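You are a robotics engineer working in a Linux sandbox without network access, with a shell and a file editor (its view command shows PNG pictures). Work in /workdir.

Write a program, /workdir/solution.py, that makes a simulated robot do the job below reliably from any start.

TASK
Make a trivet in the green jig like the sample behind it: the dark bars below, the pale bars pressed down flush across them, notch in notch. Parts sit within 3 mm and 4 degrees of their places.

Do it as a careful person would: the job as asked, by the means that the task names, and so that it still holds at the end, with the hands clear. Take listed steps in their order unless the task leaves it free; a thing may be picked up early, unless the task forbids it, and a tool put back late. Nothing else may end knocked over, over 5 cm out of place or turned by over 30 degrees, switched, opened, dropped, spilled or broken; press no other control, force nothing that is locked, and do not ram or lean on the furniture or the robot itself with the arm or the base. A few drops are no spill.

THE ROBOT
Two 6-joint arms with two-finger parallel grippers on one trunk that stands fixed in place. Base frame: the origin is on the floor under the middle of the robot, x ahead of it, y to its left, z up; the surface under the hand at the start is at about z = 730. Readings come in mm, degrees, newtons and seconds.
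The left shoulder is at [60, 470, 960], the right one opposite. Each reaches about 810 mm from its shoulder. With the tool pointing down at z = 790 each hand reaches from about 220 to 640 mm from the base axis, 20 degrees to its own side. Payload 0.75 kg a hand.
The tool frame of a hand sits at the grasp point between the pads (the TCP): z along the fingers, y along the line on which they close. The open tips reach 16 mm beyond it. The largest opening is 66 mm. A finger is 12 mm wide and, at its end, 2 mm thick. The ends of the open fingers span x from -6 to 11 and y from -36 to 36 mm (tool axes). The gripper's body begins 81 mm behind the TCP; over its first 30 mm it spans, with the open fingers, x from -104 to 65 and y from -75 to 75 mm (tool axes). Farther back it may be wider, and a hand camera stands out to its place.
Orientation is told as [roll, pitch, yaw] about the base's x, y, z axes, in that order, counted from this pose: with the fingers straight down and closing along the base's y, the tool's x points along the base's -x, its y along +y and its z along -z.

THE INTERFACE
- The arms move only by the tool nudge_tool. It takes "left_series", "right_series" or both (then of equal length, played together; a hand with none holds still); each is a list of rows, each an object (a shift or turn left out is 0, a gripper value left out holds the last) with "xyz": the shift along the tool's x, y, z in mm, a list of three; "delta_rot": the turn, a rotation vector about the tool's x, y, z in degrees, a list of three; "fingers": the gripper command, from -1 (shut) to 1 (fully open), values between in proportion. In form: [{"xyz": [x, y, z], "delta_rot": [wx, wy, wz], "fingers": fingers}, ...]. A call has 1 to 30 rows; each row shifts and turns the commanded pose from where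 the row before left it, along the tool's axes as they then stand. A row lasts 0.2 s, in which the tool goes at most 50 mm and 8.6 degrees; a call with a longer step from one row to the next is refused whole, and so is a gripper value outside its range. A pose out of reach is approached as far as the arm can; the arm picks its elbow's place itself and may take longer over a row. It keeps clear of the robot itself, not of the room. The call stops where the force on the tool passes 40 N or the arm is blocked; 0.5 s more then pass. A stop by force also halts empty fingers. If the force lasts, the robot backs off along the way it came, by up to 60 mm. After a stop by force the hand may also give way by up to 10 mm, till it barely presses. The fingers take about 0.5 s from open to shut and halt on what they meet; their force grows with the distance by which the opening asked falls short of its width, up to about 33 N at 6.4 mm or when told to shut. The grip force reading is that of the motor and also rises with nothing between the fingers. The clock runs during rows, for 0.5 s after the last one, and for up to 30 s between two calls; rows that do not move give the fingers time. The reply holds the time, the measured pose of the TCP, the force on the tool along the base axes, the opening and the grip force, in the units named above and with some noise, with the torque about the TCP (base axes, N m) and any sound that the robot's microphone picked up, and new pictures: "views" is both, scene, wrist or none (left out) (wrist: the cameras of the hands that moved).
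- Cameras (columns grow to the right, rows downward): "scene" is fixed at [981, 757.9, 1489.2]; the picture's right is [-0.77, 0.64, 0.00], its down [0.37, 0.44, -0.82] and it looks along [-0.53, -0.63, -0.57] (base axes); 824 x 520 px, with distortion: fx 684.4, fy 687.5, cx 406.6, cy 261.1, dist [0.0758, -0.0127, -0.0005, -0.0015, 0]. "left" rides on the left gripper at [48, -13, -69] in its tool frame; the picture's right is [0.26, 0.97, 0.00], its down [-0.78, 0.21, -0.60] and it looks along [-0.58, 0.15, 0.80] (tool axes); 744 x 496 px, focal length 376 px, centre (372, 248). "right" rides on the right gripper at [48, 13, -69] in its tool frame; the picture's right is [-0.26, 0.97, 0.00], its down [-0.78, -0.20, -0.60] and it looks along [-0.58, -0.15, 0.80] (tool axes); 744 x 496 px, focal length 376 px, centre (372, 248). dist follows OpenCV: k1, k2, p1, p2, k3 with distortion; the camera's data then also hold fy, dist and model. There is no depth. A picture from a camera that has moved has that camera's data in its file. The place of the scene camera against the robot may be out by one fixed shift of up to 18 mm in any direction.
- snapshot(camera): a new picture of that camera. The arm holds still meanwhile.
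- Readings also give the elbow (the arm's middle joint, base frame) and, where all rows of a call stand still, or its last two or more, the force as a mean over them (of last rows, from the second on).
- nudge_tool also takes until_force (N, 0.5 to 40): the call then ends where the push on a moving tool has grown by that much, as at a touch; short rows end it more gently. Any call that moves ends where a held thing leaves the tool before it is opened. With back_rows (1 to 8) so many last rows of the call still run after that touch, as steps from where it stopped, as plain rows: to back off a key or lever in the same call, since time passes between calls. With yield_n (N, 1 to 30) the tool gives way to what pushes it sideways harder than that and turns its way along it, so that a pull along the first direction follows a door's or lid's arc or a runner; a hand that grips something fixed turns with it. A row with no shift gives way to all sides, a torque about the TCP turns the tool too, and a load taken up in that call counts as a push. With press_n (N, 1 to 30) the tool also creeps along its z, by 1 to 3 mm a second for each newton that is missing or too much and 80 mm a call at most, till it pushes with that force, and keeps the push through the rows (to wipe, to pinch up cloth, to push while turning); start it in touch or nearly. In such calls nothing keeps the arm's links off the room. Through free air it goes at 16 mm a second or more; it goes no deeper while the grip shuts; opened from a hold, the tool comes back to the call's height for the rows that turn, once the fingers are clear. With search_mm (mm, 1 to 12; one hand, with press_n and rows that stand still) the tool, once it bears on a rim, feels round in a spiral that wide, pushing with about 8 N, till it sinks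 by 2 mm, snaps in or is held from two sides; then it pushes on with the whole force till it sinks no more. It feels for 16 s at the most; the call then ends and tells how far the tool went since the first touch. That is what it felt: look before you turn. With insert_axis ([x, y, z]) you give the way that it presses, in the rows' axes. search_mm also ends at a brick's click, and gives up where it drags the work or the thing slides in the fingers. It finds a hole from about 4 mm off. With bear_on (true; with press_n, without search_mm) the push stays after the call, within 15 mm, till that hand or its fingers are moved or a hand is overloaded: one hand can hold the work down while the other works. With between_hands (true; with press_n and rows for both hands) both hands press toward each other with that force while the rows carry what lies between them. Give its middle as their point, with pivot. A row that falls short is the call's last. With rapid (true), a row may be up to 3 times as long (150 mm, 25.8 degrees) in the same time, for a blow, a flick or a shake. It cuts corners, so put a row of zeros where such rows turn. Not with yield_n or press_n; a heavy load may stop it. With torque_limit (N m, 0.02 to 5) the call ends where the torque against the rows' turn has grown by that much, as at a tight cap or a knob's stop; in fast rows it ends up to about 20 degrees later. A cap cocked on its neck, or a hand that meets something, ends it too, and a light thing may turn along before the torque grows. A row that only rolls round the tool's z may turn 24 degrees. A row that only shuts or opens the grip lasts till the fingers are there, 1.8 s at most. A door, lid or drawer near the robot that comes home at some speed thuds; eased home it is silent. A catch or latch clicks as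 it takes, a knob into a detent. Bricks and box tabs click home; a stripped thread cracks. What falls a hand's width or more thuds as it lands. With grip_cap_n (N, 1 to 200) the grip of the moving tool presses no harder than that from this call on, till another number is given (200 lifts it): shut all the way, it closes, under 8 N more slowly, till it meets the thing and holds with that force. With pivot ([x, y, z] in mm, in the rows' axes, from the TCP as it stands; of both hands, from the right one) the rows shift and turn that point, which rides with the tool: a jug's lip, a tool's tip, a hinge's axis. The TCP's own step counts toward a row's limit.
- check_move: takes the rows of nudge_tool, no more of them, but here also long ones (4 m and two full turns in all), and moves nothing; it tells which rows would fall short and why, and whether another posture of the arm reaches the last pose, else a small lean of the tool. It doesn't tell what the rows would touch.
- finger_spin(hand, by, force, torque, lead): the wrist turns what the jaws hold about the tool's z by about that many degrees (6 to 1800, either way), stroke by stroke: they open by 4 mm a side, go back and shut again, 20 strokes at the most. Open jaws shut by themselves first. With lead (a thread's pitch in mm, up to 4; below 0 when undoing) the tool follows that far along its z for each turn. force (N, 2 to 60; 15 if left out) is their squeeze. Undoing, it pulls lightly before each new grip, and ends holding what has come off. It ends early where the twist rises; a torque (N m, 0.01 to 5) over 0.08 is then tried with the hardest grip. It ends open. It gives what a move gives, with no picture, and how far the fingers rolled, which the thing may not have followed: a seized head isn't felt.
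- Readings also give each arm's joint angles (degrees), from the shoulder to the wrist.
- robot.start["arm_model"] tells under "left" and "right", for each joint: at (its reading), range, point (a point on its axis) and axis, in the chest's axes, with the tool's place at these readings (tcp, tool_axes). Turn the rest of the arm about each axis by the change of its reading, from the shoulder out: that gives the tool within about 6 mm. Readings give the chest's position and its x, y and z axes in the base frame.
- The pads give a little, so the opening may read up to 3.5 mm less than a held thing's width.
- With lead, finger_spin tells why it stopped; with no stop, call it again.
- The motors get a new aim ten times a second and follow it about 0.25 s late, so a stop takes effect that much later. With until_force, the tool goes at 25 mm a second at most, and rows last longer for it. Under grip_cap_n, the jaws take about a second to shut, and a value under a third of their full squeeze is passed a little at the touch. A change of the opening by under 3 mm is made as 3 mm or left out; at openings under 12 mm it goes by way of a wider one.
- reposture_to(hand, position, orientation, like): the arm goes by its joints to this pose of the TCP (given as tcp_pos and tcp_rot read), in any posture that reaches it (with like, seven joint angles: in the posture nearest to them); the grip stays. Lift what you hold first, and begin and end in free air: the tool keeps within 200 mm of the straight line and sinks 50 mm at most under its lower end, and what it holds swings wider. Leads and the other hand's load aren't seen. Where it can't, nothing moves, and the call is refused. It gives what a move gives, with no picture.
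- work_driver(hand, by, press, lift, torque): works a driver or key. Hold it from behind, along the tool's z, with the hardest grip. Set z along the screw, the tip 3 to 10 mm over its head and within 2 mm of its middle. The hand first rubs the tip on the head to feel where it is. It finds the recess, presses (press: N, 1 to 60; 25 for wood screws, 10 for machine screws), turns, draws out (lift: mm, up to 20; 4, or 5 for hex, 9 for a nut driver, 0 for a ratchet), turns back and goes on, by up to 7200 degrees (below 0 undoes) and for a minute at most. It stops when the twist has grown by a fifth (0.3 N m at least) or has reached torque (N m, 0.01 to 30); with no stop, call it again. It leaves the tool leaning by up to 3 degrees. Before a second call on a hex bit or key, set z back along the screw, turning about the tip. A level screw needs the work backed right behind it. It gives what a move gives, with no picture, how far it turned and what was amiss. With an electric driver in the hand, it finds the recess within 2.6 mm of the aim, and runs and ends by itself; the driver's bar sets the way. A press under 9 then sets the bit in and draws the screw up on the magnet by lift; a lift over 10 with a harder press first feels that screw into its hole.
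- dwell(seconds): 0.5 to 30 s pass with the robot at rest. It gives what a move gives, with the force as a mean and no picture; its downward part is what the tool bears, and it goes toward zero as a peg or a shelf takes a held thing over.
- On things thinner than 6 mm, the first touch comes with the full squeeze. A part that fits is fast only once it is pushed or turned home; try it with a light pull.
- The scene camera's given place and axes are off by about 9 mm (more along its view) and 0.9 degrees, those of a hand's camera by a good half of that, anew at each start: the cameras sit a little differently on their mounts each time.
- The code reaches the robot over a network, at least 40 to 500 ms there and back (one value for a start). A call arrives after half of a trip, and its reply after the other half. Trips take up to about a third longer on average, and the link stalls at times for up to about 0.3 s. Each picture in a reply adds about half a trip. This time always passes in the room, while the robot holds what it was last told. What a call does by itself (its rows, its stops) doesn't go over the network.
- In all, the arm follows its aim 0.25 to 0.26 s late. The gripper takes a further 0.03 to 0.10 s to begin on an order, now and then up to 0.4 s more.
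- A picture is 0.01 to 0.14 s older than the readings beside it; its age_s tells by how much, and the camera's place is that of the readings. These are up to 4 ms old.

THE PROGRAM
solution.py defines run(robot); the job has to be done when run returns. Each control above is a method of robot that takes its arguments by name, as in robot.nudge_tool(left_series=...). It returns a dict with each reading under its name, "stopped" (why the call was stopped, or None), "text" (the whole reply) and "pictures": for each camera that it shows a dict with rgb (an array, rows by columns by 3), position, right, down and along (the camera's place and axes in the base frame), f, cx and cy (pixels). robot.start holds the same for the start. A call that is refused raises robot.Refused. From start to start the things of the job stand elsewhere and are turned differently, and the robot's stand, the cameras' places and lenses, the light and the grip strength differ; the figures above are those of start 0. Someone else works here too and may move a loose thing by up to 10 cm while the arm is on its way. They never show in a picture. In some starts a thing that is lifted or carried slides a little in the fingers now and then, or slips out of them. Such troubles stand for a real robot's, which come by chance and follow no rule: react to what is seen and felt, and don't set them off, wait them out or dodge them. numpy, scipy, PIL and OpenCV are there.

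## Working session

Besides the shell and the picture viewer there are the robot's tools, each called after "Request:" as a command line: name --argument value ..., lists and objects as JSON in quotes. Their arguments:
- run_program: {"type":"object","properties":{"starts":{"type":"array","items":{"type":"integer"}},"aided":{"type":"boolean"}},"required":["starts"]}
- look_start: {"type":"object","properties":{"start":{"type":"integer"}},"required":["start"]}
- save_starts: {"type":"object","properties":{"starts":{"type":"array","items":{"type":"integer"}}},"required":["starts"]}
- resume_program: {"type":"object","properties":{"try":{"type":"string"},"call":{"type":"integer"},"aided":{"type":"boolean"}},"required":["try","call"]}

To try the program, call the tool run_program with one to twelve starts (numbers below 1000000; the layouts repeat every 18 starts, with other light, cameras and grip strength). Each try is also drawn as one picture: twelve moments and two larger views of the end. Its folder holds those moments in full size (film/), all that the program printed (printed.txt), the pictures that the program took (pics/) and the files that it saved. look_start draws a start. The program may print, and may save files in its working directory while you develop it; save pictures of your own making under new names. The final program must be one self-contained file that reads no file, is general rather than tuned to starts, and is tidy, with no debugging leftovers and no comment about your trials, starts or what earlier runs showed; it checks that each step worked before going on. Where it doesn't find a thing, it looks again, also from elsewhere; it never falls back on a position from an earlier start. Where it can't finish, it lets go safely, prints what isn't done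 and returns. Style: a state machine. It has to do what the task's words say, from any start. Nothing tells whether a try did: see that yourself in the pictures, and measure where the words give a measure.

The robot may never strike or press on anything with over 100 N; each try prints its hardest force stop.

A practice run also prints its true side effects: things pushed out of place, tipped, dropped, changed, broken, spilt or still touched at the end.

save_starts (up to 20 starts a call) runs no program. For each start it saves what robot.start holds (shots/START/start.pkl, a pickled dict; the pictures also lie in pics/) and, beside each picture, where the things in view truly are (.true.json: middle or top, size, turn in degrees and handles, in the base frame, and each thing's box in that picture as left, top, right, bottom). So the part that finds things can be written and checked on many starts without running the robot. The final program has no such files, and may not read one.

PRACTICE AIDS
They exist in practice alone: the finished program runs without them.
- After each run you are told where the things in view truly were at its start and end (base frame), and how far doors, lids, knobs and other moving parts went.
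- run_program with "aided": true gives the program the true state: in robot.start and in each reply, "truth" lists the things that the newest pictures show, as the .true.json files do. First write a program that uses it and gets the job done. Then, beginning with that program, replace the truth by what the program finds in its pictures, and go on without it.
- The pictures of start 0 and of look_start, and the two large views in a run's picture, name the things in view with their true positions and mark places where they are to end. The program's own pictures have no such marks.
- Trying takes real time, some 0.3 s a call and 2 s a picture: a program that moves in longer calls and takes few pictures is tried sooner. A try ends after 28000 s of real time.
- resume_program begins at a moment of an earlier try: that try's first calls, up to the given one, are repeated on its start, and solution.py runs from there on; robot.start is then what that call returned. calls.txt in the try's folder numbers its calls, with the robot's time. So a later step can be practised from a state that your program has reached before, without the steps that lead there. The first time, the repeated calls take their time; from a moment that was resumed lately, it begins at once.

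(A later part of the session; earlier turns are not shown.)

```bash
cd /workdir; cat src/b_shapes.py src/c_pictures.py src/d_belief.py
```

```text
# ---------------------------------------------------------------- shapes

class Solid:
    """A union of convex pieces of one material, with points sampled along their edges."""

    def __init__(self, material, pieces):
        self.material = material
        self.pieces = []
        samples = []
        for corners in map(np.array, pieces):
            planes = np.unique(ConvexHull(corners).equations.round(5) + 0.0, axis=0)
            self.pieces.append((corners, planes))
            touching = np.abs(corners @ planes[:, :3].T + planes[:, 3]) < 0.01
            for i, j in itertools.combinations(range(len(corners)), 2):
                faces = planes[touching[i] & touching[j], :3]
                if len(faces) < 2 or material == HIDDEN:
                    continue
                edge = corners[j] - corners[i]
                length = np.linalg.norm(edge)
                count = max(1, int(length))
                rank = np.arange(count)
                points = corners[i] + np.outer((rank + 0.5) / count, edge)
                shared = np.tile(np.r_[edge / length, faces[0], faces[-1]], (count, 1))
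                samples.append(np.c_[points, shared, rank - count // 2])
        samples = np.vstack(samples) if samples else np.zeros((0, 13))
        self.points, self.tangents, self.face_a, self.face_b, rank = np.hsplit(samples, [3, 6, 9, 12])
        self.rank = rank[:, 0]


def block(xs, ys, zs):
    return list(itertools.product(xs, ys, zs))


def plate_solid():
    rim = ((0, -PLATE_HEIGHT), (0, -0.8), (0.8, 0))
    return Solid(GREEN, [[(sx * (PLATE_HALF[0] - inset), sy * (PLATE_HALF[1] - inset), z)
                          for sx in (-1, 1) for sy in (-1, 1) for inset, z in rim]])


def holders_solid():
    def wall(thickness):
        return (0, 0), (thickness, 0), (thickness, HOLDER_HEIGHT), (2, HOLDER_HEIGHT), (0, HOLDER_HEIGHT - 3)

    pieces = []
    for (lane, length), sx in itertools.product(enumerate(LANE_LENGTHS), (-1, 1)):
        y, end = (lane - 2) * PITCH, length / 2 + 0.4
        pieces.append([(sx * (end + u), y + v, z) for u, z in wall(5.2) for v in (-11.5, 11.5)])
        pieces += [[(sx * x, y + sy * (7.3 + u), z) for u, z in wall(4.2) for x in (end - 8, end)]
                   for sy in (-1, 1)]
    return Solid(WHITE, pieces)


def notch_places(length):
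    count = 3 if length < 150 else 5
    return (np.arange(count) - count // 2) * PITCH


def bar_solid(material, length):
    """A bar along x, about its middle, as it lies in the trivet: dark with notches up, pale with notches down."""
    faces, top, cut = (-BAR_WIDTH / 2, BAR_WIDTH / 2), BAR_HEIGHT / 2, NOTCH_CHAMFER
    notches = notch_places(length)
    pieces = [block((-length / 2, length / 2), faces, (-top, 0))]
    for a, b in zip(np.r_[-length / 2, notches + NOTCH_WIDTH / 2], np.r_[notches - NOTCH_WIDTH / 2, length / 2]):
        profile = [(a, 0), (b, 0)]
        profile += [(a, top)] if a == -length / 2 else [(a, top - cut), (a + cut, top)]
        profile += [(b, top)] if b == length / 2 else [(b, top - cut), (b - cut, top)]
        pieces.append([(x, y, z) for x, z in profile for y in faces])
    return Solid(material, [np.array(piece) * [1, 1, 1 if material == DARK else -1] for piece in pieces])


def quarter_turn(frame):
    """The roll about a bar's length that brings its uppermost face to +z."""
    return rolled(np.round(np.arctan2(-frame[2, 1], frame[2, 2]) / (np.pi / 2)) * np.pi / 2)


def face_frame(frame):
    return frame @ quarter_turn(frame)


def is_upright(frame):
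    return quarter_turn(frame)[2, 2] > 0.5


def section(frame):
    """The width and the height of a bar that lies like this."""
    return (BAR_WIDTH, BAR_HEIGHT) if abs(quarter_turn(frame)[2, 2]) > 0.5 else (BAR_HEIGHT, BAR_WIDTH)


FINGER = np.array(block((-1.2, 8.7), (0, 1.8), [16]) + block((-21.8, 20.3), (5.7, 27.4), [-42]))
KNUCKLE = np.array([(x, side, z) for x, y, z in ((16, 5, -33), (29, 6.4, -42), (33, 8, -60), (-26, 6.5, -60),
                                                 (-19, 5, -36)) for side in (y, 32)])
FINGER_SOLIDS = {sign: (Solid(BLACK, [FINGER * [1, sign, 1]]), Solid(HIDDEN, [KNUCKLE * [1, sign, 1]]))
                 for sign in (-1, 1)}
SAMPLE_SOLID = Solid(HIDDEN, [[(130 * np.cos(a), 130 * np.sin(a), z)
                               for a in np.arange(12) * np.pi / 6 for z in (0, BAR_HEIGHT)]])
PALM_SOLID = Solid(HIDDEN, [block((-55, 65), (-80, 80), (-150, -78)), block((-110, -40), (-35, 35), (-160, -78)),
                            block((-45, 45), (-45, 45), (-240, -78))])
LINK_SOLID = Solid(HIDDEN, [block((-45, 45), (-45, 45), (-45, 350))])


# ---------------------------------------------------------------- pictures

class View:
    """One picture. Image points are kept as x / z and y / z in the camera's frame."""

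    def __init__(self, camera, picture):
        self.camera = camera
        self.rgb = picture["rgb"].astype(np.float32)
        self.size = np.array(self.rgb.shape[1::-1])
        self.focal = picture["f"]
        self.scale = np.array([picture["f"], picture.get("fy", picture["f"])])
        self.centre = np.array([picture["cx"], picture["cy"]]) - 0.5
        self.distortion = picture.get("dist")
        self.pinned = None

    def pixels(self, spots):
        if self.distortion is not None:
            k1, k2, p1, p2, k3 = self.distortion
            x, y = spots[..., 0], spots[..., 1]
            r2 = np.minimum(x * x + y * y, 2.0)
            gain = 1 + r2 * (k1 + r2 * (k2 + r2 * k3))
            spots = np.stack([x * gain + 2 * p1 * x * y + p2 * (r2 + 2 * x * x),
                              y * gain + p1 * (r2 + 2 * y * y) + 2 * p2 * x * y], -1)
        return spots * self.scale + self.centre

    def shows(self, spots, margin=5):
        pixels = self.pixels(spots)
        return ((pixels > margin) & (pixels < self.size - 1 - margin)).all(-1)

    def colours(self, spots):
        pixels = self.pixels(spots).astype(np.float32)
        return cv2.remap(self.rgb, pixels[..., 0], pixels[..., 1], cv2.INTER_LINEAR,
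                         borderMode=cv2.BORDER_REPLICATE)


def told_pose(picture):
    axes = np.array([picture["right"], picture["down"], picture["along"]]).T
    return pose(Rotation.from_matrix(axes).as_matrix(), picture["position"])


def table_tints(view, eye):
    """The logarithm of the grey table's colour over its green part, in a list that is empty if little of it shows."""
    points = carry(inverse(eye), block(np.arange(320, 760, 6), np.arange(-240, 360, 6), [TABLE_Z]))
    spots = points[:, :2] / np.maximum(points[:, 2:], 1.0)
    colours = view.colours(spots[None])[0, view.shows(spots)]
    colours = colours[(colours.min(1) > 80) & (colours.max(1) < 245)]
    tints, usual = np.log(colours / colours[:, 1:2]), np.zeros(3)
    for radius in (0.2, 0.1, 0.06, 0.04):
        near = tints[np.linalg.norm(tints - usual, axis=1) < radius]
        if len(near) < 200:
            return []
        usual = np.median(near, 0)
    return [usual]


def above(value, level, softness):
    return 0.5 + 0.5 * np.tanh((value - level) / (2 * softness))


def likeness(colours):
    """How much each colour looks like each of the materials, from 0 to 1."""
    r, g, b = np.moveaxis(colours + 8, -1, 0)
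    red, yellow, light = np.log(r / g), np.log(g / b), g - 8
    green = np.maximum(above(g - r, 13, 2), above(-red, 0.24, 0.025))
    brown = above(red, 0.15, 0.035) * above(red - yellow, -0.1, 0.04) * above(-light, -120, 15)
    pale = above((r + g) / 2 - b, 23, 2.5) * above(yellow - red, 0.04, 0.03) * (1 - green)
    grey = (1 - green) * (1 - brown) * (1 - pale)
    dark = np.maximum(brown, 0.7 * above(-light, -25, 5) * (1 - green))
    black = above(-light, -70, 8) * (1 - brown) * above(red, -0.25, 0.04)
    return np.stack([grey * above(light, 45, 8), green, grey * above(light, 90, 15), dark, pale, black], -1)


def bleached(colours):
    return above(colours[..., :2].min(-1), 247, 2)


def cast_rays(spots, things):
    """Material, depth and index of the nearest of `things` (solid, pose in the camera) at each spot."""
    rays = np.c_[spots, np.ones(len(spots))]
    depth, index = np.full(len(spots), 1e9), np.full(len(spots), -1)
    for number, (solid, frame) in enumerate(things):
        for corners, planes in solid.pieces:
            corners = carry(frame, corners)
            if corners[:, 2].max() < 1:
                continue
            near = np.arange(len(spots))
            if corners[:, 2].min() > 1:
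                outline = corners[:, :2] / corners[:, 2:]
                (x0, y0), (x1, y1) = outline.min(0), outline.max(0)
                near = near[(rays[:, 0] > x0) & (rays[:, 0] < x1) & (rays[:, 1] > y0) & (rays[:, 1] < y1)]
                if not len(near):
                    continue
            normals = planes[:, :3] @ frame[:3, :3].T
            slope = normals @ rays[near].T + 1e-12
            crossing = (normals @ frame[:3, 3] - planes[:, 3])[:, None] / slope
            enter = np.where(slope < 0, crossing, -1e9).max(0)
            leave = np.where(slope > 0, crossing, 1e9).min(0)
            hit = (enter < leave) & (enter > 0) & (enter < depth[near])
            depth[near[hit]], index[near[hit]] = enter[hit], number
    materials = np.array([solid.material for solid, _ in things] + [TABLE])
    return materials[index], depth, index


class Outline:
    """The points where the chosen things should show an edge against another material.

    A dark face at a grazing angle mirrors what lies behind it, so its edge may show anywhere across it."""

    ALIKE = ((TABLE, WHITE), (DARK, BLACK), (WHITE, PALE))

    def __init__(self, view, things, chosen, spacing=5.0):
        found = np.vstack([self.rim(view, things[number], number, spacing) for number in chosen])
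        points, normals, owner = found[:, :3], found[:, 3:5], found[:, 5].astype(int)
        inner = np.array([solid.material for solid, _ in things])[owner]
        steps = np.array([-2.5, -0.2, 0.2, 2.5])[:, None, None] / view.focal
        probes = points[:, :2] / points[:, 2:] + steps * normals
        material, depth, index = (a.reshape(4, -1) for a in cast_rays(probes.reshape(-1, 2), things))
        outer = material[2]
        keep = ((index[1] == owner) & (material[0] == inner) & (outer != inner) & (material[3] == outer)
                & (outer != HIDDEN) & (depth[2] > 0.99 * points[:, 2] - 0.5))
        for a, b in self.ALIKE:
            keep &= ~((inner == a) & (outer == b) | (inner == b) & (outer == a))
        self.view = view
        self.points, self.normals, self.owner = points[keep], normals[keep], owner[keep]
        self.inner, self.outer = inner[keep], outer[keep]
        mirror, magnification = found[keep, 6], view.focal / self.points[:, 2]
        self.sharp = mirror == 0
        self.tolerance = np.hypot(1.1, (0.35 + mirror) * magnification)

    @staticmethod
    def rim(view, thing, number, spacing):
        solid, frame = thing
        eye = inverse(frame)[:3, 3] - solid.points
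        facing_a, facing_b = (eye * solid.face_a).sum(1), (eye * solid.face_b).sum(1)
        points = carry(frame, solid.points)
        on_rim = (facing_a * facing_b < 0) & (points[:, 2] > 15)
        squareness = (np.maximum(facing_a, facing_b) / np.linalg.norm(eye, axis=1))[on_rim]
        mirror = BAR_HEIGHT * squareness * ((solid.material == DARK) & (squareness > 0.025) & (squareness < 0.2))
        points = points[on_rim]
        spots = points[:, :2] / points[:, 2:]

        def in_picture(directions):
            directions = directions[on_rim] @ frame[:3, :3].T
            return (directions[:, :2] - spots * directions[:, 2:]) / points[:, 2:]

        along = in_picture(solid.tangents)
        stretch = np.linalg.norm(along, axis=1) + 1e-9
        normals = along[:, ::-1] * [-1, 1] / stretch[:, None]
        normals *= np.sign((normals * in_picture(solid.face_a + solid.face_b)).sum(1))[:, None]
        stride = np.clip(np.round(spacing / (stretch * view.focal)), 1, 30)
        keep = view.shows(spots) & (solid.rank[on_rim] % stride == 0)
        return np.c_[points, normals, np.full(len(points), number), mirror][keep]

    def sensitivity(self, camera):
        """Pixels that each point moves along its normal per twist about the camera, in base axes."""
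        depth = self.points[:, 2:]
        slope = np.c_[self.normals, -(self.normals * self.points[:, :2]).sum(1, keepdims=True) / depth]
        slope = slope / depth * self.view.focal @ camera[:3, :3].T
        return np.c_[slope, np.cross(self.points @ camera[:3, :3].T, slope)]

    def seek(self, reach):
        """Offset in pixels and quality of the best matching edge within `reach` of each point."""
        count = len(self.points)
        if not count:
            return np.zeros(0), np.zeros(0)
        reach = (np.ones(count) * reach)[:, None]
        widest = int(np.ceil(reach.max()))
        steps = np.arange(-widest - 4.0, widest + 5.0)
        normals = self.normals[:, None] / self.view.focal
        line = (self.points[:, :2] / self.points[:, 2:])[:, None] + steps[:, None] * normals
        sideways = normals[..., ::-1] * [1, -1]
        colours = sum(self.view.colours(line + k * sideways) for k in (-1, 0, 1)) / 3
        rows, like = np.arange(count), likeness(colours)
        inside, outside = like[rows, :, self.inner], like[rows, :, self.outer]
        finger, wood = self.inner == BLACK, np.isin(self.inner, (DARK, PALE))
        glare, shadow = 0.4 * like[..., TABLE], 0.7 * (1 - inside) * above(-colours[..., 1], -55, 8)
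        inside[wood], outside[wood] = np.maximum(inside, glare)[wood], np.maximum(outside, shadow)[wood]
        washed_out = bleached(colours) * (self.inner == PALE)[:, None]
        inside, outside = np.maximum(inside, 0.9 * washed_out), outside * (1 - 0.5 * washed_out)
        outside[finger] = above(colours[finger, :, 1], 70, 8)
        fitting = (inside[:, 1:-7] + inside[:, 2:-6]) * (outside[:, 6:-2] + outside[:, 7:-1]) / 4
        contrast = np.linalg.norm(colours[:, 4:-2] - colours[:, 2:-4], axis=2)
        before, here, after = contrast[:, :-2], contrast[:, 1:-1], contrast[:, 2:]
        steps = steps[4:-4]
        quality = fitting * (here >= before) * (here >= after) * here / (here + 25) * (np.abs(steps) <= reach)
        best = (quality * np.exp(-0.5 * (steps / (reach + 1)) ** 2)).argmax(1)
        before, here, after, quality = (a[rows, best] for a in (before, here, after, quality))
        fraction = np.clip(0.5 * (before - after) / np.minimum(before - 2 * here + after, -1e-6), -0.5, 0.5)
        return steps[best] + fraction, np.where(quality > 0.15, quality, 0.0)


# ---------------------------------------------------------------- what is believed

class Belief:
    """One Gaussian over the errors of all uncertain quantities."""

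    def __init__(self):
        self.quantities = []
        self.covariance = np.zeros((0, 0))

    def add(self, quantity, deviations):
        first = len(self.covariance)
        quantity.slot = slice(first, first + len(deviations))
        self.quantities.append(quantity)
        self.covariance = np.pad(self.covariance, (0, len(deviations)))
        self.loosen(quantity, deviations)
        return quantity

    def loosen(self, quantity, deviations, keep=1.0):
        """Keeps that share of the quantity's present error and adds doubt: per part, or as rows of directions."""
        rows = np.diag(deviations) if np.ndim(deviations) == 1 else deviations
        self.covariance[quantity.slot] *= keep
        self.covariance[:, quantity.slot] *= keep
        self.covariance[quantity.slot, quantity.slot] += rows.T @ rows

    def correct(self, change):
        for quantity in self.quantities:
            quantity.correct(change[quantity.slot])

    def saved(self):
        return self.covariance.copy(), [quantity.value.copy() for quantity in self.quantities]

    def restore(self, saved):
        self.covariance = saved[0].copy()
        for quantity, value in zip(self.quantities, saved[1]):
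            quantity.value = value.copy()


class Numbers:
    def __init__(self, count):
        self.value = np.zeros(count)

    def correct(self, change):
        self.value = self.value + change


class Body:
    """An uncertain pose, in the base frame or in the tool frame of the arm that carries it."""

    def __init__(self, value, solids=(), arm=None):
        self.value, self.solids, self.arm = value, solids, arm
        self.known = False

    def correct(self, change):
        self.value = nudged(self.value, change)

    @property
    def pose(self):
        return self.arm.tool @ self.value if self.arm else self.value

    def motion(self, point, size):
        """Its twist about `point` per error of the believed quantities."""
        result = self.arm.motion(point, size) if self.arm else np.zeros((6, size))
        axes = self.arm.tool[:3, :3] if self.arm else np.eye(3)
        result[:, self.slot] += lever(point - self.pose[:3, 3]) @ np.kron(np.eye(2), axes)
        return result


class Bar(Body):
    def __init__(self, material, length):
        super().__init__(np.eye(4), (bar_solid(material, length),))
        self.material, self.length = material, length
        self.ends = np.array([[-length / 2, 0, 0], [length / 2, 0, 0]])
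        self.lane, self.jams = None, 0
        self.failed_grips = []
        self.last_place = None
        self.searches = 0
        self.name = "%s %d mm bar" % ("dark" if material == DARK else "pale", length)

    def lose(self):
        """Marks the bar as one to be looked for, first where it last was."""
        self.last_place = np.r_[self.pose[:2, 3], TABLE_Z]
        self.arm, self.lane, self.known, self.searches = None, None, False, 0
```

```bash
cd /workdir; cat src/f_world.py src/g_search.py
```

```text
# ---------------------------------------------------------------- the world as seen

class World:
    """The arms, cameras, jig and bars, kept up to date by matching their outlines to pictures."""

    def __init__(self, robot):
        self.robot = robot
        self.belief = Belief()
        self.stand = self.belief.add(Numbers(1), [5.0])
        self.arms = {side: Arm(self, side) for side in SIDES}
        self.cameras = {side: arm.camera for side, arm in self.arms.items()}
        self.cameras["scene"] = self.belief.add(Body(told_pose(robot.start["pictures"]["scene"])), spread(16, 0.8))
        self.tints = {camera: [] for camera in self.cameras}
        self.jig = self.belief.add(Body(np.eye(4), (plate_solid(), holders_solid())), np.zeros(6))
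        self.sample = self.belief.add(Body(np.eye(4), (SAMPLE_SOLID,)), np.zeros(6))
        self.sample_strength = 0.0
        self.table_points = block(*np.outer(PLATE_HALF, [-1, 1]), [0])
        self.bars = [self.belief.add(Bar(material, length), np.zeros(6))
                     for material in (DARK, PALE) for length in LANE_LENGTHS]

    def read(self, reply):
        for arm in self.arms.values():
            arm.read(reply)

    def view(self, camera, reply):
        """A camera's picture in a reply, freed of the colour cast that its first views of the table showed."""
        picture, tints = reply["pictures"][camera], self.tints[camera]
        view = View(camera, picture)
        if len(tints) < 5:
            tints += table_tints(view, told_pose(picture))
        if tints:
            tint = np.median(tints, 0)
            view.rgb = np.minimum(view.rgb * np.exp(tint.max() - tint), 255, dtype=np.float32)
        return view

    def overview(self):
        return self.view("scene", self.robot.snapshot(camera="scene"))

    def put(self, body, frame, deviations, arm=None):
        """Forgets where a body was and takes it to be about at `frame`."""
        body.value, body.arm, body.known = frame, arm, True
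        self.belief.loosen(body, deviations, keep=0.0)

    def robot_parts(self, view):
        parts = []
        for side, arm in self.arms.items():
            parts += [(solid, frame, arm if side == view.camera else None) for solid, frame in arm.fingers(0)]
            parts += [(solid, frame, None) for solid, frame in arm.fingers(1) + arm.bulk() * (side != view.camera)]
        return parts

    def pin(self, view):
        """Notes where the camera and the arms are, so that the picture still serves after they have moved."""
        view.pinned = self.eye(view), [(solid, frame, None) for solid, frame, _ in self.robot_parts(view)]

    def eye(self, view):
        return view.pinned[0] if view.pinned else self.cameras[view.camera].pose

    def things(self, view):
        """Everything known as (solid, pose in the camera), and what carries each of them."""
        listed = [(solid, body.pose, body) for body in [self.jig, self.sample] + self.bars if body.known
                  for solid in body.solids]
        listed += view.pinned[1] if view.pinned else self.robot_parts(view)
        eye = inverse(self.eye(view))
        return [(solid, eye @ frame) for solid, frame, _ in listed], [owner for _, _, owner in listed]

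    def outline(self, view, owners=None, materials=None, spacing=5.0):
        """The expected outline of these owners, each point's owner and its pixels per believed error."""
        things, carriers = self.things(view)
        chosen = [number for number, carrier in enumerate(carriers)
                  if carrier is not None and (owners is None or carrier in owners)
                  and (materials is None or things[number][0].material in materials)]
        outline = Outline(view, things, chosen or [0], spacing)
        frame, size = self.eye(view), len(self.belief.covariance)
        own = 0 if view.pinned else self.cameras[view.camera].motion(frame[:3, 3], size)
        local = outline.sensitivity(frame)
        jacobian = np.zeros((len(local), size))
        for number in np.unique(outline.owner):
            rows = outline.owner == number
            jacobian[rows] = local[rows] @ (carriers[number].motion(frame[:3, 3], size) - own)
        return outline, np.array(carriers, object)[outline.owner], jacobian

    def absorb(self, views, owners=None, materials=None, widest=30):
        """Corrects the belief by these pictures, with an edge search that narrows from pass to pass."""
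        prior = self.belief.covariance
        unit = np.eye(len(prior))
        total, doubt, limit = np.zeros(len(prior)), prior, widest
        for _ in range(9):
            parts = []
            for view in views:
                outline, _, jacobian = self.outline(view, owners, materials)
                reach = np.clip(3 * np.sqrt(np.abs((jacobian @ doubt * jacobian).sum(1))), 3, max(limit, 3))
                offset, quality = outline.seek(reach)
                parts.append((jacobian, reach, offset, quality * outline.sharp))
            jacobian, reach, offset, quality = (np.concatenate(part) for part in zip(*parts))
            if not quality.any():
                return
            change = np.zeros(len(prior))
            for tightness in 0.75 ** np.arange(6):
                scale = np.maximum(0.6, reach / 3 * tightness)
                weight = quality / (1 + ((offset - jacobian @ change) / scale) ** 2) / (2 * scale) ** 2
                information = jacobian.T @ (jacobian * weight[:, None])
                posterior = np.linalg.solve(unit + prior @ information, prior)
                change = posterior @ (jacobian.T @ (weight * (offset + jacobian @ total))) - total
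            self.belief.correct(change)
            total += change
            if reach.max() <= 3 and np.abs(jacobian @ change).max() < 0.7:
                break
            limit = 0.65 * reach.max()
        self.belief.covariance = (posterior + posterior.T) / 2

    def agreement(self, views, *bodies):
        """The share of these bodies' expected outline that meets an edge in these pictures."""
        met, expected = 0.0, 5.0
        for view in views:
            outline, owners, _ = self.outline(view, bodies, spacing=2.5)
            offset, quality = outline.seek(np.maximum(outline.tolerance, 3))
            weight = np.where(outline.sharp, 1.0, 0.3) * np.array([owner in bodies for owner in owners], bool)
            met += weight @ ((quality > 0) & (np.abs(offset) < outline.tolerance))
            expected += weight.sum()
        return met / expected

    def register(self, view):
        """Takes in a picture from an arm that may be well off, starting with the plate, as nothing else is like it.

        Till the outlines meet, the arm's errors are doubted more and more."""
        before, fits = self.belief.saved(), []
        for doubt in (0, 0.5, 1.5):
            self.belief.loosen(self.arms[view.camera].offsets, np.full(6, doubt * DEG))
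            self.absorb([view], [self.jig], [GREEN], 100)
            self.absorb([view], None, None, 40)
            fits.append((self.agreement([view], self.jig, *self.bars) - 0.05 * doubt, self.belief.saved()))
            self.belief.restore(before)
            if fits[-1][0] > 0.75:
                break
        self.belief.restore(max(fits, key=lambda fit: fit[0])[1])

    def refit(self, views, bar, guesses, needed, enough, margin=0.0):
        """Fits the bar from each (pose, added doubt) till one agrees well enough; keeps the best, if good as needed.

        With a margin, a later guess has to be better by that much, and the other things in view are fitted too."""
        before, best, fitted = self.belief.saved(), 0.0, None
        for frame, deviations in guesses:
            bar.value = frame
            self.belief.loosen(bar, deviations)
            self.absorb(views, None if margin else [bar])
            agreement = self.agreement(views, bar)
            if agreement > best + margin:
                best, fitted = agreement, self.belief.saved()
            self.belief.restore(before)
            if best > enough:
                break
        if best <= needed:
            return 0.0
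        self.belief.restore(fitted)
        return best

    def follow(self, view, bar, widths):
        """Takes in a picture of a bar that may have shifted, allowing it each of these widths of doubt in turn."""
        return self.refit([view], bar, [(bar.value, deviations) for deviations in widths], 0.4, 0.85, 0.08)


# ---------------------------------------------------------------- finding things

class Plan:
    """A picture laid onto the table, as cells seen from above."""

    CELL = 2.0
    XS, YS = np.arange(100, 940, CELL), np.arange(-620, 620, CELL)

    def __init__(self, world, view):
        self.view, self.eye = view, inverse(world.eye(view))
        self.things = world.things(view)[0]

    def spots(self, height, stride=1):
        cells = np.stack(np.broadcast_arrays(self.XS[::stride, None], self.YS[::stride], TABLE_Z + height), -1)
        points = carry(self.eye, cells)
        return points[..., :2] / np.maximum(points[..., 2:], 1.0)

    def share(self, material, height, glare=0.0):
        """How much each cell looks like the material; one that is washed out counts as much as `glare`."""
        spots = self.spots(height)
        colours = self.view.colours(spots)
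        return np.maximum(likeness(colours)[..., material], glare * bleached(colours)) * self.view.shows(spots)

    def expected(self, height):
        """The material that each cell would show if there were only the known things."""
        spots = self.spots(height, 2)
        shown = self.view.shows(spots)
        materials = np.full(shown.shape, HIDDEN)
        materials[shown] = cast_rays(spots[shown], self.things)[0]
        return np.kron(materials, np.ones((2, 2), int))

    def place(self, row, column):
        return np.array([self.XS[0], self.YS[0]]) + self.CELL * np.array([row, column])

    def rectangles(self, maps, scorer, step):
        """Turns the maps through half a turn and lists (score, place, yaw, kind) at the scores' peaks."""
        rows, columns = np.nonzero(cv2.blur(maps[0], (5, 5)) > 0.4)
        found = []
        for yaw in np.arange(0, np.pi, step) if len(rows) else ():
            axes = turn([0, 0, yaw])[:2, :2]
            turned = np.c_[rows, columns] @ axes
            low, high = turned.min(0) - 20, turned.max(0) + 20
            back = np.c_[axes, axes @ low][::-1][:, [1, 0, 2]]
            size = tuple(int(n) for n in (high - low)[::-1])
            warped = [cv2.warpAffine(m, back, size, flags=cv2.INTER_LINEAR | cv2.WARP_INVERSE_MAP) for m in maps]
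            for kind, score in scorer(*warped):
                for row, column in np.argwhere((score > 0.3) & (score == cv2.dilate(score, np.ones((7, 7))))):
                    found.append((score[row, column], self.place(*axes @ (low + [row, column])), yaw, kind))
        return sorted(found, key=lambda item: -item[0])

    def mean_over(self, cells, length, width, along=0.0, across=0.0):
        size = [int(extent / self.CELL / 2) * 2 + 1 for extent in (width, length)]
        mean = cv2.blur(cells, size, borderType=cv2.BORDER_CONSTANT)
        return np.roll(mean, (-round(along / self.CELL), -round(across / self.CELL)), (0, 1))

    def plates(self):
        def scorer(green):
            inner = self.mean_over(green, *2 * PLATE_HALF)
            yield None, inner - 2 * np.maximum(1.6 * self.mean_over(green, *2.53 * PLATE_HALF) - inner, 0)

        return self.rectangles([self.share(GREEN, PLATE_HEIGHT - 3).astype(np.float32)], scorer, 3 * DEG)

    def bars(self, material, lengths, floor=0.0):
        """Strips of the material as long as a bar, with both ends in view; above the table they may cross others."""
        expected = self.expected(floor + 9)
        ground = np.isin(expected, (TABLE, GREEN, WHITE, DARK, PALE) if floor else (TABLE, GREEN, WHITE))
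        seen, unexplained = (cv2.erode(cells.astype(np.float32), np.ones((3, 3)))
                             for cells in (ground, ground & (expected != material)))
        glare = 0.9 * (material == PALE)
        share = sum(self.share(material, floor + height, glare) for height in (3, 9, 15)).astype(np.float32) / 3

        def scorer(fresh, wood, seen):
            for length in lengths:
                core = self.mean_over(wood, length - 6, 10)
                core -= 2 * np.maximum(0.4 - self.mean_over(fresh, length - 6, 10), 0)
                tips = np.minimum(*(self.mean_over(wood, 14, 10, sign * (length / 2 - 9)) for sign in (-1, 1)))
                ends = np.maximum(*(self.mean_over(1 - seen + fresh, 10, 10, sign * (length / 2 + 9))
                                    for sign in (-1, 1)))
                flanks = sum(self.mean_over(fresh, length, 6, 0, sign * 15) for sign in (-1, 1)) / 2
                yield length, core + 0.3 * (tips - 1) - 0.3 * ends - 0.5 * flanks

        return self.rectangles([share * unexplained, share * seen, seen], scorer, 2.5 * DEG)

    def lattice(self):
        """The place where dark and pale wood are most mixed, and how strongly."""
        dark, pale = (self.share(material, BAR_HEIGHT - 3) for material in (DARK, PALE))
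        dark, pale = (self.mean_over(a * (1 - b), 40, 40) for a, b in ((dark, pale), (pale, dark)))
        mixed = self.mean_over(self.mean_over(np.sqrt(np.abs(dark * pale)), 150, 150), 80, 80)
        return self.place(*np.unravel_index(mixed.argmax(), mixed.shape)), mixed.max()


def find_jig(world, view):
    """Fits the jig to the likeliest green rectangle, both ways round, and keeps the better fit."""
    belief, fits = world.belief, []
    before = belief.saved()
    for _, place, yaw, _ in Plan(world, view).plates()[:1]:
        for angle in (yaw, yaw + np.pi / 2):
            frame = flat_pose(*place, TABLE_Z + PLATE_HEIGHT, (angle + np.pi / 2) % np.pi - np.pi / 2)
            world.put(world.jig, frame, spread([60, 60, 0], [0, 0, 4]))
            world.absorb([view], [world.jig], [GREEN], 30)
            world.absorb([view], [world.jig])
            fits.append((world.agreement([view], world.jig), belief.saved()))
            belief.restore(before)
    agreement, fitted = max(fits, key=lambda fit: fit[0], default=(0, before))
    world.jig.known = agreement > 0.55
    belief.restore(fitted if world.jig.known else before)
    return world.jig.known


def find_sample(world, view):
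    """Places the sample trivet, whose bars are not to be taken for loose ones."""
    place, strength = Plan(world, view).lattice()
    if strength > max(0.15, world.sample_strength):
        world.sample_strength = strength
        world.put(world.sample, flat_pose(*place, TABLE_Z), np.zeros(6))


def wood_at_ends(world, view, bar):
    """How much of a bar's wood shows just inside and just beyond each of its ends; NaN where that is hidden.

    Pale wood may be washed out by glare, which so counts neither for it nor against it."""
    things = world.things(view)[0]
    frame = inverse(world.eye(view)) @ bar.pose
    shares = np.full((2, 2), np.nan)
    for end, beyond in itertools.product((0, 1), (0, 1)):
        offsets = np.arange(4, 20, 2.5) if beyond else -np.arange(2, 12, 1.5)
        points = carry(frame, block((2 * end - 1) * (bar.length / 2 + offsets), (-3, 3), (-6, -2)))
        spots = points[:, :2] / np.maximum(points[:, 2:], 1.0)
        expected = cast_rays(spots, things)[0]
        seen = ~np.isin(expected, (bar.material, BLACK, HIDDEN)) if beyond else expected == bar.material
        spots = spots[seen & view.shows(spots)]
        if len(spots) > 5:
            colours = view.colours(spots[None])
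            glare = (0.6 if beyond else 0.4) * (bar.material == PALE) * bleached(colours)
            shares[beyond, end] = np.maximum(likeness(colours)[..., bar.material], glare).mean()
    return shares


def find_bars(world, view):
    """Looks in the picture for the bars not seen yet, which lie on the table the right way up.

    A bar that is now seen to run on beyond its end was a longer one, and is forgotten."""
    for bar in world.bars:
        if bar.known and bar.lane is None and bar.length < max(LANE_LENGTHS):
            bar.known = not (wood_at_ends(world, view, bar)[1] > 0.7).any()
    for material in (DARK, PALE):
        missing = [bar for bar in world.bars if bar.material == material and not bar.known and bar.last_place is None]
        tried = []
        strips = Plan(world, view).bars(material, {bar.length for bar in missing}) if missing else []
        for _, place, yaw, length in sorted(strips, key=lambda strip: -strip[0] - strip[3] / 1000):
            bar = next((bar for bar in missing if bar.length == length and not bar.known), None)
            taken = any((np.abs(carry(inverse(other.pose), [*place, 0])[:2]) < [other.length / 2, 12]).all()
                        for other in missing if other.known)
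            if bar is None or taken or len(tried) > 20 or any(
                    np.linalg.norm(place - other) < 9 and kind == length for other, kind in tried):
                continue
            tried.append((place, length))
            before = world.belief.saved()
            world.put(bar, flat_pose(*place, TABLE_Z + BAR_HEIGHT / 2, yaw), spread([60, 60, 0], [0, 0, 10]))
            bar.known = not (wood_at_ends(world, view, bar)[1] > 0.85).any()
            if bar.known:
                distance = np.linalg.norm(world.eye(view)[:3, 3] - bar.pose[:3, 3])
                world.absorb([view], [bar], None, 14 * view.focal / distance)
                inside, beyond = wood_at_ends(world, view, bar)
                bar.known = world.agreement([view], bar) > 0.65 and (inside > 0.45).all() and (beyond < 0.4).all()
            if bar.known:
                world.table_points += list(carry(inverse(world.jig.pose) @ bar.pose, bar.ends))
            else:
                world.belief.restore(before)


def ends_fit(world, view, bar):
    """Whether the picture allows that the bar ends where it is believed to."""
    inside, beyond = wood_at_ends(world, view, bar)
    return not ((inside < 0.25).any() or (beyond > 0.7).any())


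def looks_the_same(world, view, earlier, bar):
    """Whether a held bar shows its notches just where an earlier picture by the same hand did."""
    line = block(np.arange(-bar.length / 2, bar.length / 2, 0.2), (-3, 0, 3), [4])
    points = carry(inverse(world.eye(view)) @ bar.pose, line)
    spots = points[:, :2] / np.maximum(points[:, 2:], 1.0)
    shown = view.shows(spots) & (cast_rays(spots, world.things(view)[0])[0] == bar.material)
    shown = shown.reshape(-1, 3).all(1)
    light = np.array([np.log(picture.colours(spots.reshape(-1, 3, 2)).sum(2) + 30).mean(1)
                      for picture in (view, earlier)])
    steps = np.abs(light[:, 4:] - light[:, :-4])[:, shown[4:] & shown[:-4]]
    return steps.size > 200 and steps.max(1).min() > 0.1 and np.corrcoef(steps)[0, 1] > 0.7


def stray_strips(world, view):
    """(bar, pose) for the likeliest place of each missing bar, be it on the table, the jig or other bars."""
    plan, found = Plan(world, view), []
    for bar in (bar for bar in world.bars if not bar.known):
        options = [(0.5 - 0.07 * bar.searches, None)]
        for floor in (0, PLATE_HEIGHT, PLATE_HEIGHT + BAR_HEIGHT):
            for score, place, yaw, _ in plan.bars(bar.material, [bar.length], floor)[:20]:
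                frame = flat_pose(*place, TABLE_Z + floor + BAR_HEIGHT / 2, yaw)
                line = carry(frame, np.linspace(*bar.ends, 30)) - [0, 0, BAR_HEIGHT / 2]
                if floor == 0 or distances(line, boxes(world)).min() < 8:
                    options.append((score, frame))
        found.append((bar, max(options, key=lambda option: option[0])[1]))
    return [(bar, frame) for bar, frame in found if frame is not None]


def fit_stray(world, views, bar, frame):
    """Fits a bar that lies anyhow near `frame` to pinned pictures, first its line, then its roll; tells how well."""
    ray = frame[:3, 3] - world.eye(views[0])[:3, 3]
    guesses = [nudged(frame, np.r_[ray * height / ray[2], 0, 0, 0]) @ pose(turn([0, pitch * DEG, 0])) @ rolled(roll)
               for height in (0, 9, -9) for pitch in (0, 8, -8) for roll in (0, np.pi / 2)]
    rolling = np.r_[0, 0, 0, 12 * DEG * frame[:3, 0]][None]
    world.put(bar, frame, spread(4, 4))
    if not world.refit(views, bar, [(guess, rolling) for guess in guesses], 0.3, 0.7):
        return 0.0
    level = bar.value @ rolled(-np.arctan2(bar.value[2, 1], bar.value[2, 2]))
    world.put(bar, level, spread(2, 1.5))
    guesses = [(level @ rolled(roll * DEG), rolling) for roll in range(0, 360, 30)]
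    agreement = world.refit(views, bar, guesses, 0.3, 0.92)
    return agreement * (sum(ends_fit(world, view, bar) for view in views) > len(views) / 2)
```

```bash
cd /workdir; cat src/h_plans.py
```

```text
# ---------------------------------------------------------------- choosing poses

Stance = namedtuple("Stance", "cost turn")
Transfer = namedtuple("Transfer", "cost arm bar grip pick place lane spot")
Meeting = namedtuple("Meeting", "cost tool face grip")
Gaze = namedtuple("Gaze", "row tilts")

STEEP, OBLIQUE = Gaze(-0.15, (20, 5, -10)), Gaze(-0.36, (-15, 0, 15, -30))
LIFT = 60.0
GRASP_ROOM = 13.0
TILTS = np.array([0, 14, -14, 24, -24, 32, -32, 39]) * DEG
PICK_ROLLS = [(roll * DEG, (roll / 10) ** 2) for roll in (0, 8, -8, 15, -15, 21, -21, 27, -27)]
LEVEL = [(0.0, 0.0)]
PLACE_ROLLS = LEVEL + [(sign * roll * DEG, cost) for roll, cost in ((4, 5), (8, 7.5), (12, 11), (15, 18))
                       for sign in (1, -1)]
RELAY_COST = 4.0
FINGER_POINTS = np.array([corner + share * (upper - corner) for corner, upper in zip(FINGER[:4], FINGER[4:])
                          for share in (0, 0.08, 0.16, 0.3, 0.5)])
HAND_BOXES = [(pose(place=middle), np.array(half)) for middle, half in (
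    ((14, 0, -111), (44, 76, 30)), ((-67, 0, -125), (37, 24, 28)), ((3, 0, -57), (30, 52, 24)),
    ((48, 0, -69), (22, 35, 21)), ((0, 0, -9), (15, 32, 25)))]
HAND_POINTS = np.vstack([carry(frame, half * block(*[np.linspace(-1, 1, 5)] * 3)) for frame, half in HAND_BOXES])


def hand_axes(yaw, tilt):
    """Fingers down and closing across `yaw`, then swung toward the camera's side by `tilt`."""
    return turn([0, 0, yaw]) @ turn([0, tilt, 0]) @ np.diag([-1.0, 1.0, -1.0])


def vantage(arm, target, heading, distance, gaze):
    """(cost, readings) for a clear view of `target` by the hand's camera, facing as near `heading` as it can."""
    ray = arm.camera.value[:3, :3] @ [0, gaze.row, 1]
    options = []
    for yaw, (rank, tilt) in itertools.product(np.arange(0, 360, 20) * DEG, enumerate(gaze.tilts)):
        axes = hand_axes(yaw, tilt * DEG)
        eye = target - distance * axes @ ray / np.linalg.norm(ray)
        tool = pose(axes, eye - axes @ arm.camera.value[:3, 3])
        joints = arm.joints_for(tool)
        if arm.chain.slack(joints) > 6 * DEG and chest_room(carry(tool, HAND_CORNERS)) > 40:
            options.append((1 - np.cos(yaw - heading) + 0.088 * rank ** 2, joints))
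    return min(options, key=lambda option: option[0], default=(np.inf, None))


def seat(world, material, lane):
    """The pose of a bar in its place in the jig."""
    shift = (lane - 2) * PITCH
    if material == DARK:
        return world.jig.pose @ flat_pose(0, shift, BAR_HEIGHT / 2)
    return world.jig.pose @ flat_pose(shift, 0, BAR_HEIGHT / 2, np.pi / 2)


def free_lanes(world, bar):
    return [lane for lane, length in enumerate(LANE_LENGTHS) if length == bar.length
            and not any(other.material == bar.material and other.lane == lane for other in world.bars)]


def is_covered(world, bar):
    """Whether a pale bar in the jig holds this one down. The short bars do not cross one another."""
    return bar.material == DARK and any(other.material == PALE and other.lane is not None
                                        and max(bar.length, other.length) > min(LANE_LENGTHS) for other in world.bars)


def misfit(world, bar, lane):
    """How far the worse end of a bar lies beside its place in the jig, and how far above it."""
    ends = carry(inverse(seat(world, bar.material, lane)) @ bar.pose, bar.ends)
    ends = ends[np.argsort(ends[:, 0])] - bar.ends
    return np.abs(ends[:, :2]).max(), ends[:, 2].max()


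def is_wedged(world, bar, lane):
    """Whether a pale bar sticks so deep in this lane that it is to be pressed on, since the others might lift too."""
    lowest = carry(inverse(world.jig.pose) @ bar.pose, bar.ends)[:, 2].min() - BAR_HEIGHT / 2
    return (bar.material == PALE and is_upright(bar.pose) and misfit(world, bar, lane)[0] < 6
            and lowest < (7 if bar.jams < 2 else 4))


def grips(bar, face):
    """(cost, tool in the face's frame) for each way to hold the bar between two notches, cheapest first."""
    options = []
    for tilt, (tooth, cost) in itertools.product(TILTS, ((-0.5, 0), (0.5, 0.3), (-1.5, 1.5), (1.5, 1.8))):
        outermost = bar.length / 2 - 8 + 3 * abs(tilt)
        offset = np.clip(tooth * PITCH, -outermost, outermost)
        clear_of_holders = abs(offset) < bar.length / 2 - 20
        depth = 11.0 if bar.material == DARK and is_upright(face) and clear_of_holders else 8.0
        axes = hand_axes(0, tilt)
        corners = FINGER @ axes.T
        corners[:, 2] -= corners[:, 2].min() + depth
        tips, roots = corners[:4], corners[4:]
        at_top = tips + (roots - tips) * np.clip(tips[:, 2:] / (tips[:, 2:] - roots[:, 2:]), 0, 1)
        extent = np.r_[tips[:, 0], at_top[:, 0]]
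        place = corners[0] - axes @ FINGER[0] + [offset - (extent.min() + extent.max()) / 2, 0, section(face)[1] / 2]
        options.append((cost + (tilt / ((22 if tilt > 0 else 17) * DEG)) ** 2, pose(axes, place)))
    return sorted(options, key=lambda option: option[0])


def swung(held, angle):
    """A pose in the tool frame after it has pivoted between the pads."""
    pad = pose(place=FINGERTIP - [0, 0, 5])
    return pad @ pose(turn([0, angle, 0])) @ inverse(pad) @ held


def slide(held):
    """Rows of doubt about a pose in the tool frame that may have pivoted and sunk between the pads."""
    return np.vstack([twist_between(held, swung(held, 5 * DEG)), np.diag(spread([1.2, 0.1, 2.5], [0.5, 0.5, 0.3]))])


def pitch_in_hand(face):
    """The angle by which a face frame, given in the tool frame, is off square to the fingers."""
    return np.arctan2(-face[0, 2], -face[2, 2])


def boxes(world, skip=None):
    """(pose, half sizes) of the things on the table."""
    listed = [(raised(world.jig.pose, -PLATE_HEIGHT / 2), np.r_[PLATE_HALF, PLATE_HEIGHT / 2])]
    listed += [(world.jig.pose @ flat_pose(sign * (length / 2 - 1), (lane - 2) * PITCH, 0),
                np.array([6.6, 11.5, HOLDER_HEIGHT])) for lane, length in enumerate(LANE_LENGTHS) for sign in (-1, 1)]
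    listed += [(bar.pose, np.array([bar.length, BAR_WIDTH, BAR_HEIGHT]) / 2)
               for bar in world.bars if bar.known and bar.arm is None and bar is not skip]
    if world.sample.known:
        listed += [(world.sample.pose @ flat_pose(0, 0, 0, yaw), np.array([125, 85, BAR_HEIGHT]))
                   for yaw in (0, np.pi / 2)]
    return listed


def distances(points, things):
    """Distance from each point to the nearest box."""
    frames, halves = (np.array(part) for part in zip(*things))
    local = (points.reshape(-1, 3) - frames[:, None, :3, 3]) @ frames[:, :3, :3]
    return np.linalg.norm(np.maximum(np.abs(local) - halves[:, None], 0), axis=-1).min(0).reshape(points.shape[:-1])


def finger_room(tool, opening, things):
    points = np.vstack([(FINGER_POINTS + [0, opening / 2, 0]) * [1, sign, 1] for sign in (-1, 1)])
    return distances(carry(tool, points), things).min()


def strain(arm, tool, things):
    """A price for how near the arm comes to its limits at this pose and above it; infinite beyond them."""
    joints = arm.joints_for(tool)
    slack = arm.chain.slack(joints)
    if slack < DEG:
        return np.inf
    slack = min(slack, arm.chain.slack(arm.joints_for(raised(tool, LIFT))))
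    hand = carry(tool, HAND_CORNERS)
    room = min(chest_room(hand), chest_room(carry(arm.chain.forward(joints), HAND_CORNERS)))
    if slack < DEG or room < 6 or hand[:-1, 2].min() < TABLE_Z + 14 or distances(hand[:-1], things).min() < 8:
        return np.inf
    return max(5 - slack / DEG, 0) * 0.7 + max(14 - room, 0) * 0.3 + 0.05 * abs(joints[5])


def stance(arm, frame, grip, rolls, things, opening=None, limit=np.inf):
    """The cheapest turn of a face frame at which the arm can take this grip on it, or None."""
    best = None
    for (roll, cost), flip in itertools.product(rolls, (0, np.pi)):
        if cost >= limit:
            break
        turned = flat_pose(0, 0, 0, flip) @ rolled(roll)
        tool = frame @ turned @ grip
        cost += strain(arm, tool, things)
        if cost < limit and opening:
            cost += 3 * max(4 - finger_room(tool, opening, things), 0)
        elif cost < limit and finger_room(raised(tool, 2), BAR_WIDTH + 4, things) == 0:
            cost += 4
        if cost < limit:
            best, limit = Stance(cost, turned), cost
    return best


def transfer(world, arm, bar, source, lane=None, spot=None, limit=np.inf):
    """The cheapest way for one arm to take a bar from `source` to a lane, to a spot or just up; or None."""
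    things, best = boxes(world, bar), None
    target, rolls = (spot, LEVEL) if lane is None else (seat(world, bar.material, lane), PLACE_ROLLS)
    opening = section(source)[0] + GRASP_ROOM
    for cost, grip in grips(bar, source):
        cost += 2 * sum(side == arm.side and np.allclose(grip, failed) for side, failed in bar.failed_grips)
        if target is None:
            in_the_way_of_a_second_hand = max(carry(grip, [20, 0, -100])[0] + 65, 0)
            place = Stance(in_the_way_of_a_second_hand / 10, None)
        else:
            place = stance(arm, target, grip, rolls, things, limit=limit - cost)
        pick = place and stance(arm, face_frame(source), grip, PICK_ROLLS, things, opening, limit - cost - place.cost)
        if pick:
            limit = cost + place.cost + pick.cost
            best = Transfer(limit, arm, bar, grip, pick.turn, place.turn, lane, spot)
    return best


def free_spots(world, bar, arms, height=BAR_HEIGHT):
    """Face frames on bare table for this bar, those that these arms reach best first."""
    hull = ConvexHull(carry(world.jig.pose, world.table_points)[:, :2]).equations
    places = np.stack(np.meshgrid(np.arange(240, 620, 12), np.arange(-336, 337, 12)), -1).reshape(-1, 1, 2)
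    shoulders = np.array([arm.chain.shoulder[:2] for arm in arms])
    stretch = np.linalg.norm(places - shoulders, axis=2).max(1)
    things, spots = boxes(world, bar), []
    for yaw in np.arange(0, np.pi, 15 * DEG):
        line = places + np.outer(np.linspace(-0.5, 0.5, 21) * bar.length, [np.cos(yaw), np.sin(yaw)])
        inside = -(line @ hull[:, :2].T + hull[:, 2]).max((1, 2))
        room = distances(np.concatenate([line, np.full((*line.shape[:2], 1), TABLE_Z + 9)], -1), things).min(1)
        cost = np.maximum(stretch, 540) + 4 * np.maximum(42 - room, 0) + 2 * np.maximum(290 - places[:, 0, 0], 0)
        spots += [(cost[i] + 2 * max(10 - inside[i], 0), places[i, 0], yaw)
                  for i in np.flatnonzero((inside > -10) & (room > 27))]
    chosen = []
    for _, place, yaw in sorted(spots, key=lambda spot: spot[0]):
        if all(np.linalg.norm(place - other) > 30 or abs(np.sin(yaw - angle)) > 0.4 for other, angle in chosen):
            chosen.append((place, yaw))
            yield flat_pose(*place, TABLE_Z + height / 2, yaw)


def relay(world, bar, lane, limit):
    """The cheapest way to lay a bar where the other arm can take it on to its lane, or None."""
    best = None
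    for spot in itertools.islice(free_spots(world, bar, world.arms.values()), 14):
        for giver, taker in itertools.permutations(world.arms.values()):
            first = transfer(world, giver, bar, bar.pose, spot=spot, limit=limit - RELAY_COST)
            second = first and transfer(world, taker, bar, spot, lane, limit=limit - RELAY_COST - first.cost)
            if second:
                limit = RELAY_COST + first.cost + second.cost
                best = first._replace(cost=limit)
    return best


def next_transfer(world, material):
    """The cheapest move that brings a loose bar of this material to, or toward, a free lane; or None.

    Bars that lie the wrong way up or on top of something go first."""
    def cost_of(plan):
        return plan.cost if plan else np.inf

    loose = [bar for bar in world.bars if bar.known and bar.lane is None]
    fallen = [bar for bar in loose if not is_upright(bar.pose) or bar.pose[2, 3] > TABLE_Z + BAR_HEIGHT / 2 + 2]
    best = None
    for bars in (fallen, loose):
        pairs = [(bar, lane) for bar in bars if bar.material == material and is_upright(bar.pose)
                 for lane in free_lanes(world, bar)]
        for (bar, lane), arm in itertools.product(pairs, world.arms.values()):
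            best = transfer(world, arm, bar, bar.pose, lane, limit=cost_of(best)) or best
        for bar, lane in pairs:
            if cost_of(best) > RELAY_COST + 1:
                best = relay(world, bar, lane, cost_of(best)) or best
        for bar, arm in itertools.product(() if best else fallen, world.arms.values()):
            best = transfer(world, arm, bar, bar.pose, limit=cost_of(best)) or best
        if best:
            return best
    return None


def resting_place(world, bar, face, planned):
    """(pose of the bar, pose of the tool) for laying a held bar on the table, at the planned spot if possible.

    Where the bar hangs too steeply for the hand to level it, the table is left to do the rest."""
    arm, things, held = bar.arm, boxes(world), bar.value @ face
    spots = [] if planned is None else [planned]
    spots += itertools.islice(free_spots(world, bar, [arm], section(face)[1]), 60)
    pitch, best, limit = pitch_in_hand(held), None, np.inf
    for share, (rank, spot) in itertools.product((0, 0.3, 0.6, 1), enumerate(spots)):
        cost = 0.04 * rank + share * abs(pitch) / (5 * DEG) + 8 * (spot is not planned)
        grip = inverse(swung(held, -share * pitch))
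        place = stance(arm, spot, grip, LEVEL, things, section(face)[0] + GRASP_ROOM, limit - cost)
        if place:
            best, limit = (spot @ place.turn @ inverse(face), spot @ place.turn @ grip), cost + place.cost
    return best or straight_down(bar, things)


def straight_down(bar, things):
    """(pose of the bar, pose of the tool) where a held bar, lowered as it hangs, first meets something."""
    points = np.vstack([carry(bar.pose, np.linspace(*bar.ends, 20)), carry(bar.arm.tool, HAND_CORNERS)])
    drop = 0.0
    while min(distances(points - [0, 0, drop], things).min(), points[:, 2].min() - drop - TABLE_Z) > BAR_HEIGHT / 2:
        drop += 1.0
    return raised(bar.pose, -drop), raised(bar.arm.tool, -drop)


def meeting(world, bar, face, taker):
    """The cheapest way to pass a held bar to the other hand a quarter turn nearer to upright, or None."""
    giver, things, best = bar.arm, boxes(world), None
    for quarter, flip in itertools.product((np.pi / 2, -np.pi / 2), (0, np.pi)):
        new_face = face @ rolled(quarter) @ flat_pose(0, 0, 0, flip)
        for price, grip in grips(bar, new_face) if new_face[2, 2] > face[2, 2] + 0.5 else ():
            apart = bar.value @ new_face @ grip
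            room = min(distances(carry(frame, HAND_POINTS), HAND_BOXES).min() for frame in (apart, inverse(apart)))
            price += 0.3 * max(35 - room, 0)
            for x, yaw in itertools.product((380, 440), np.arange(0, 360, 30) * DEG):
                tool = flat_pose(x, 0, TABLE_Z + 160, yaw) @ rolled(-quarter / 2) @ inverse(bar.value @ face)
                leaning = min(-arm.outward * frame[1, 2] for arm, frame in ((giver, tool), (taker, tool @ apart)))
                cost = price + 1 - leaning
                if room > 12 and leaning > 0.4 and (best is None or cost < best.cost):
                    cost += strain(giver, tool, things) + strain(taker, tool @ apart, things)
                    cost += strain(taker, backed(tool @ apart, 80), things)
                    if cost < (best.cost if best else np.inf):
                        best = Meeting(cost, tool, new_face, grip)
    return best


def pressing_pose(world, place, first):
    """(arm, tool, point of its shut fingertips) for pressing on a place with the least lean, or None."""
    things, options = boxes(world), []
    tips = np.vstack([FINGER[:4], FINGER[:4] * [1, -1, 1]])
    for arm, lean in itertools.product(world.arms.values(), np.array([0, 10, 18, 25, 31, 37, 43]) * DEG):
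        outward = np.arctan2(*(place - arm.chain.shoulder)[1::-1])
        for yaw, price in ((yaw_of(-arm.tool), 0.0), (outward, 0.5)):
            axes = hand_axes(outward, -lean) @ turn([0, 0, outward - yaw])
            heights = tips @ axes[2]
            point = tips[heights < heights.min() + 0.5].mean(0)
            tool = pose(axes, place - axes @ point)
            cost = price + (lean / (20 * DEG)) ** 2 + 2.5 * (arm is not first) + strain(arm, tool, things)
            options.append((cost, (arm, tool, point)))
    cost, best = min(options, key=lambda option: option[0])
    return best if np.isfinite(cost) else None
```

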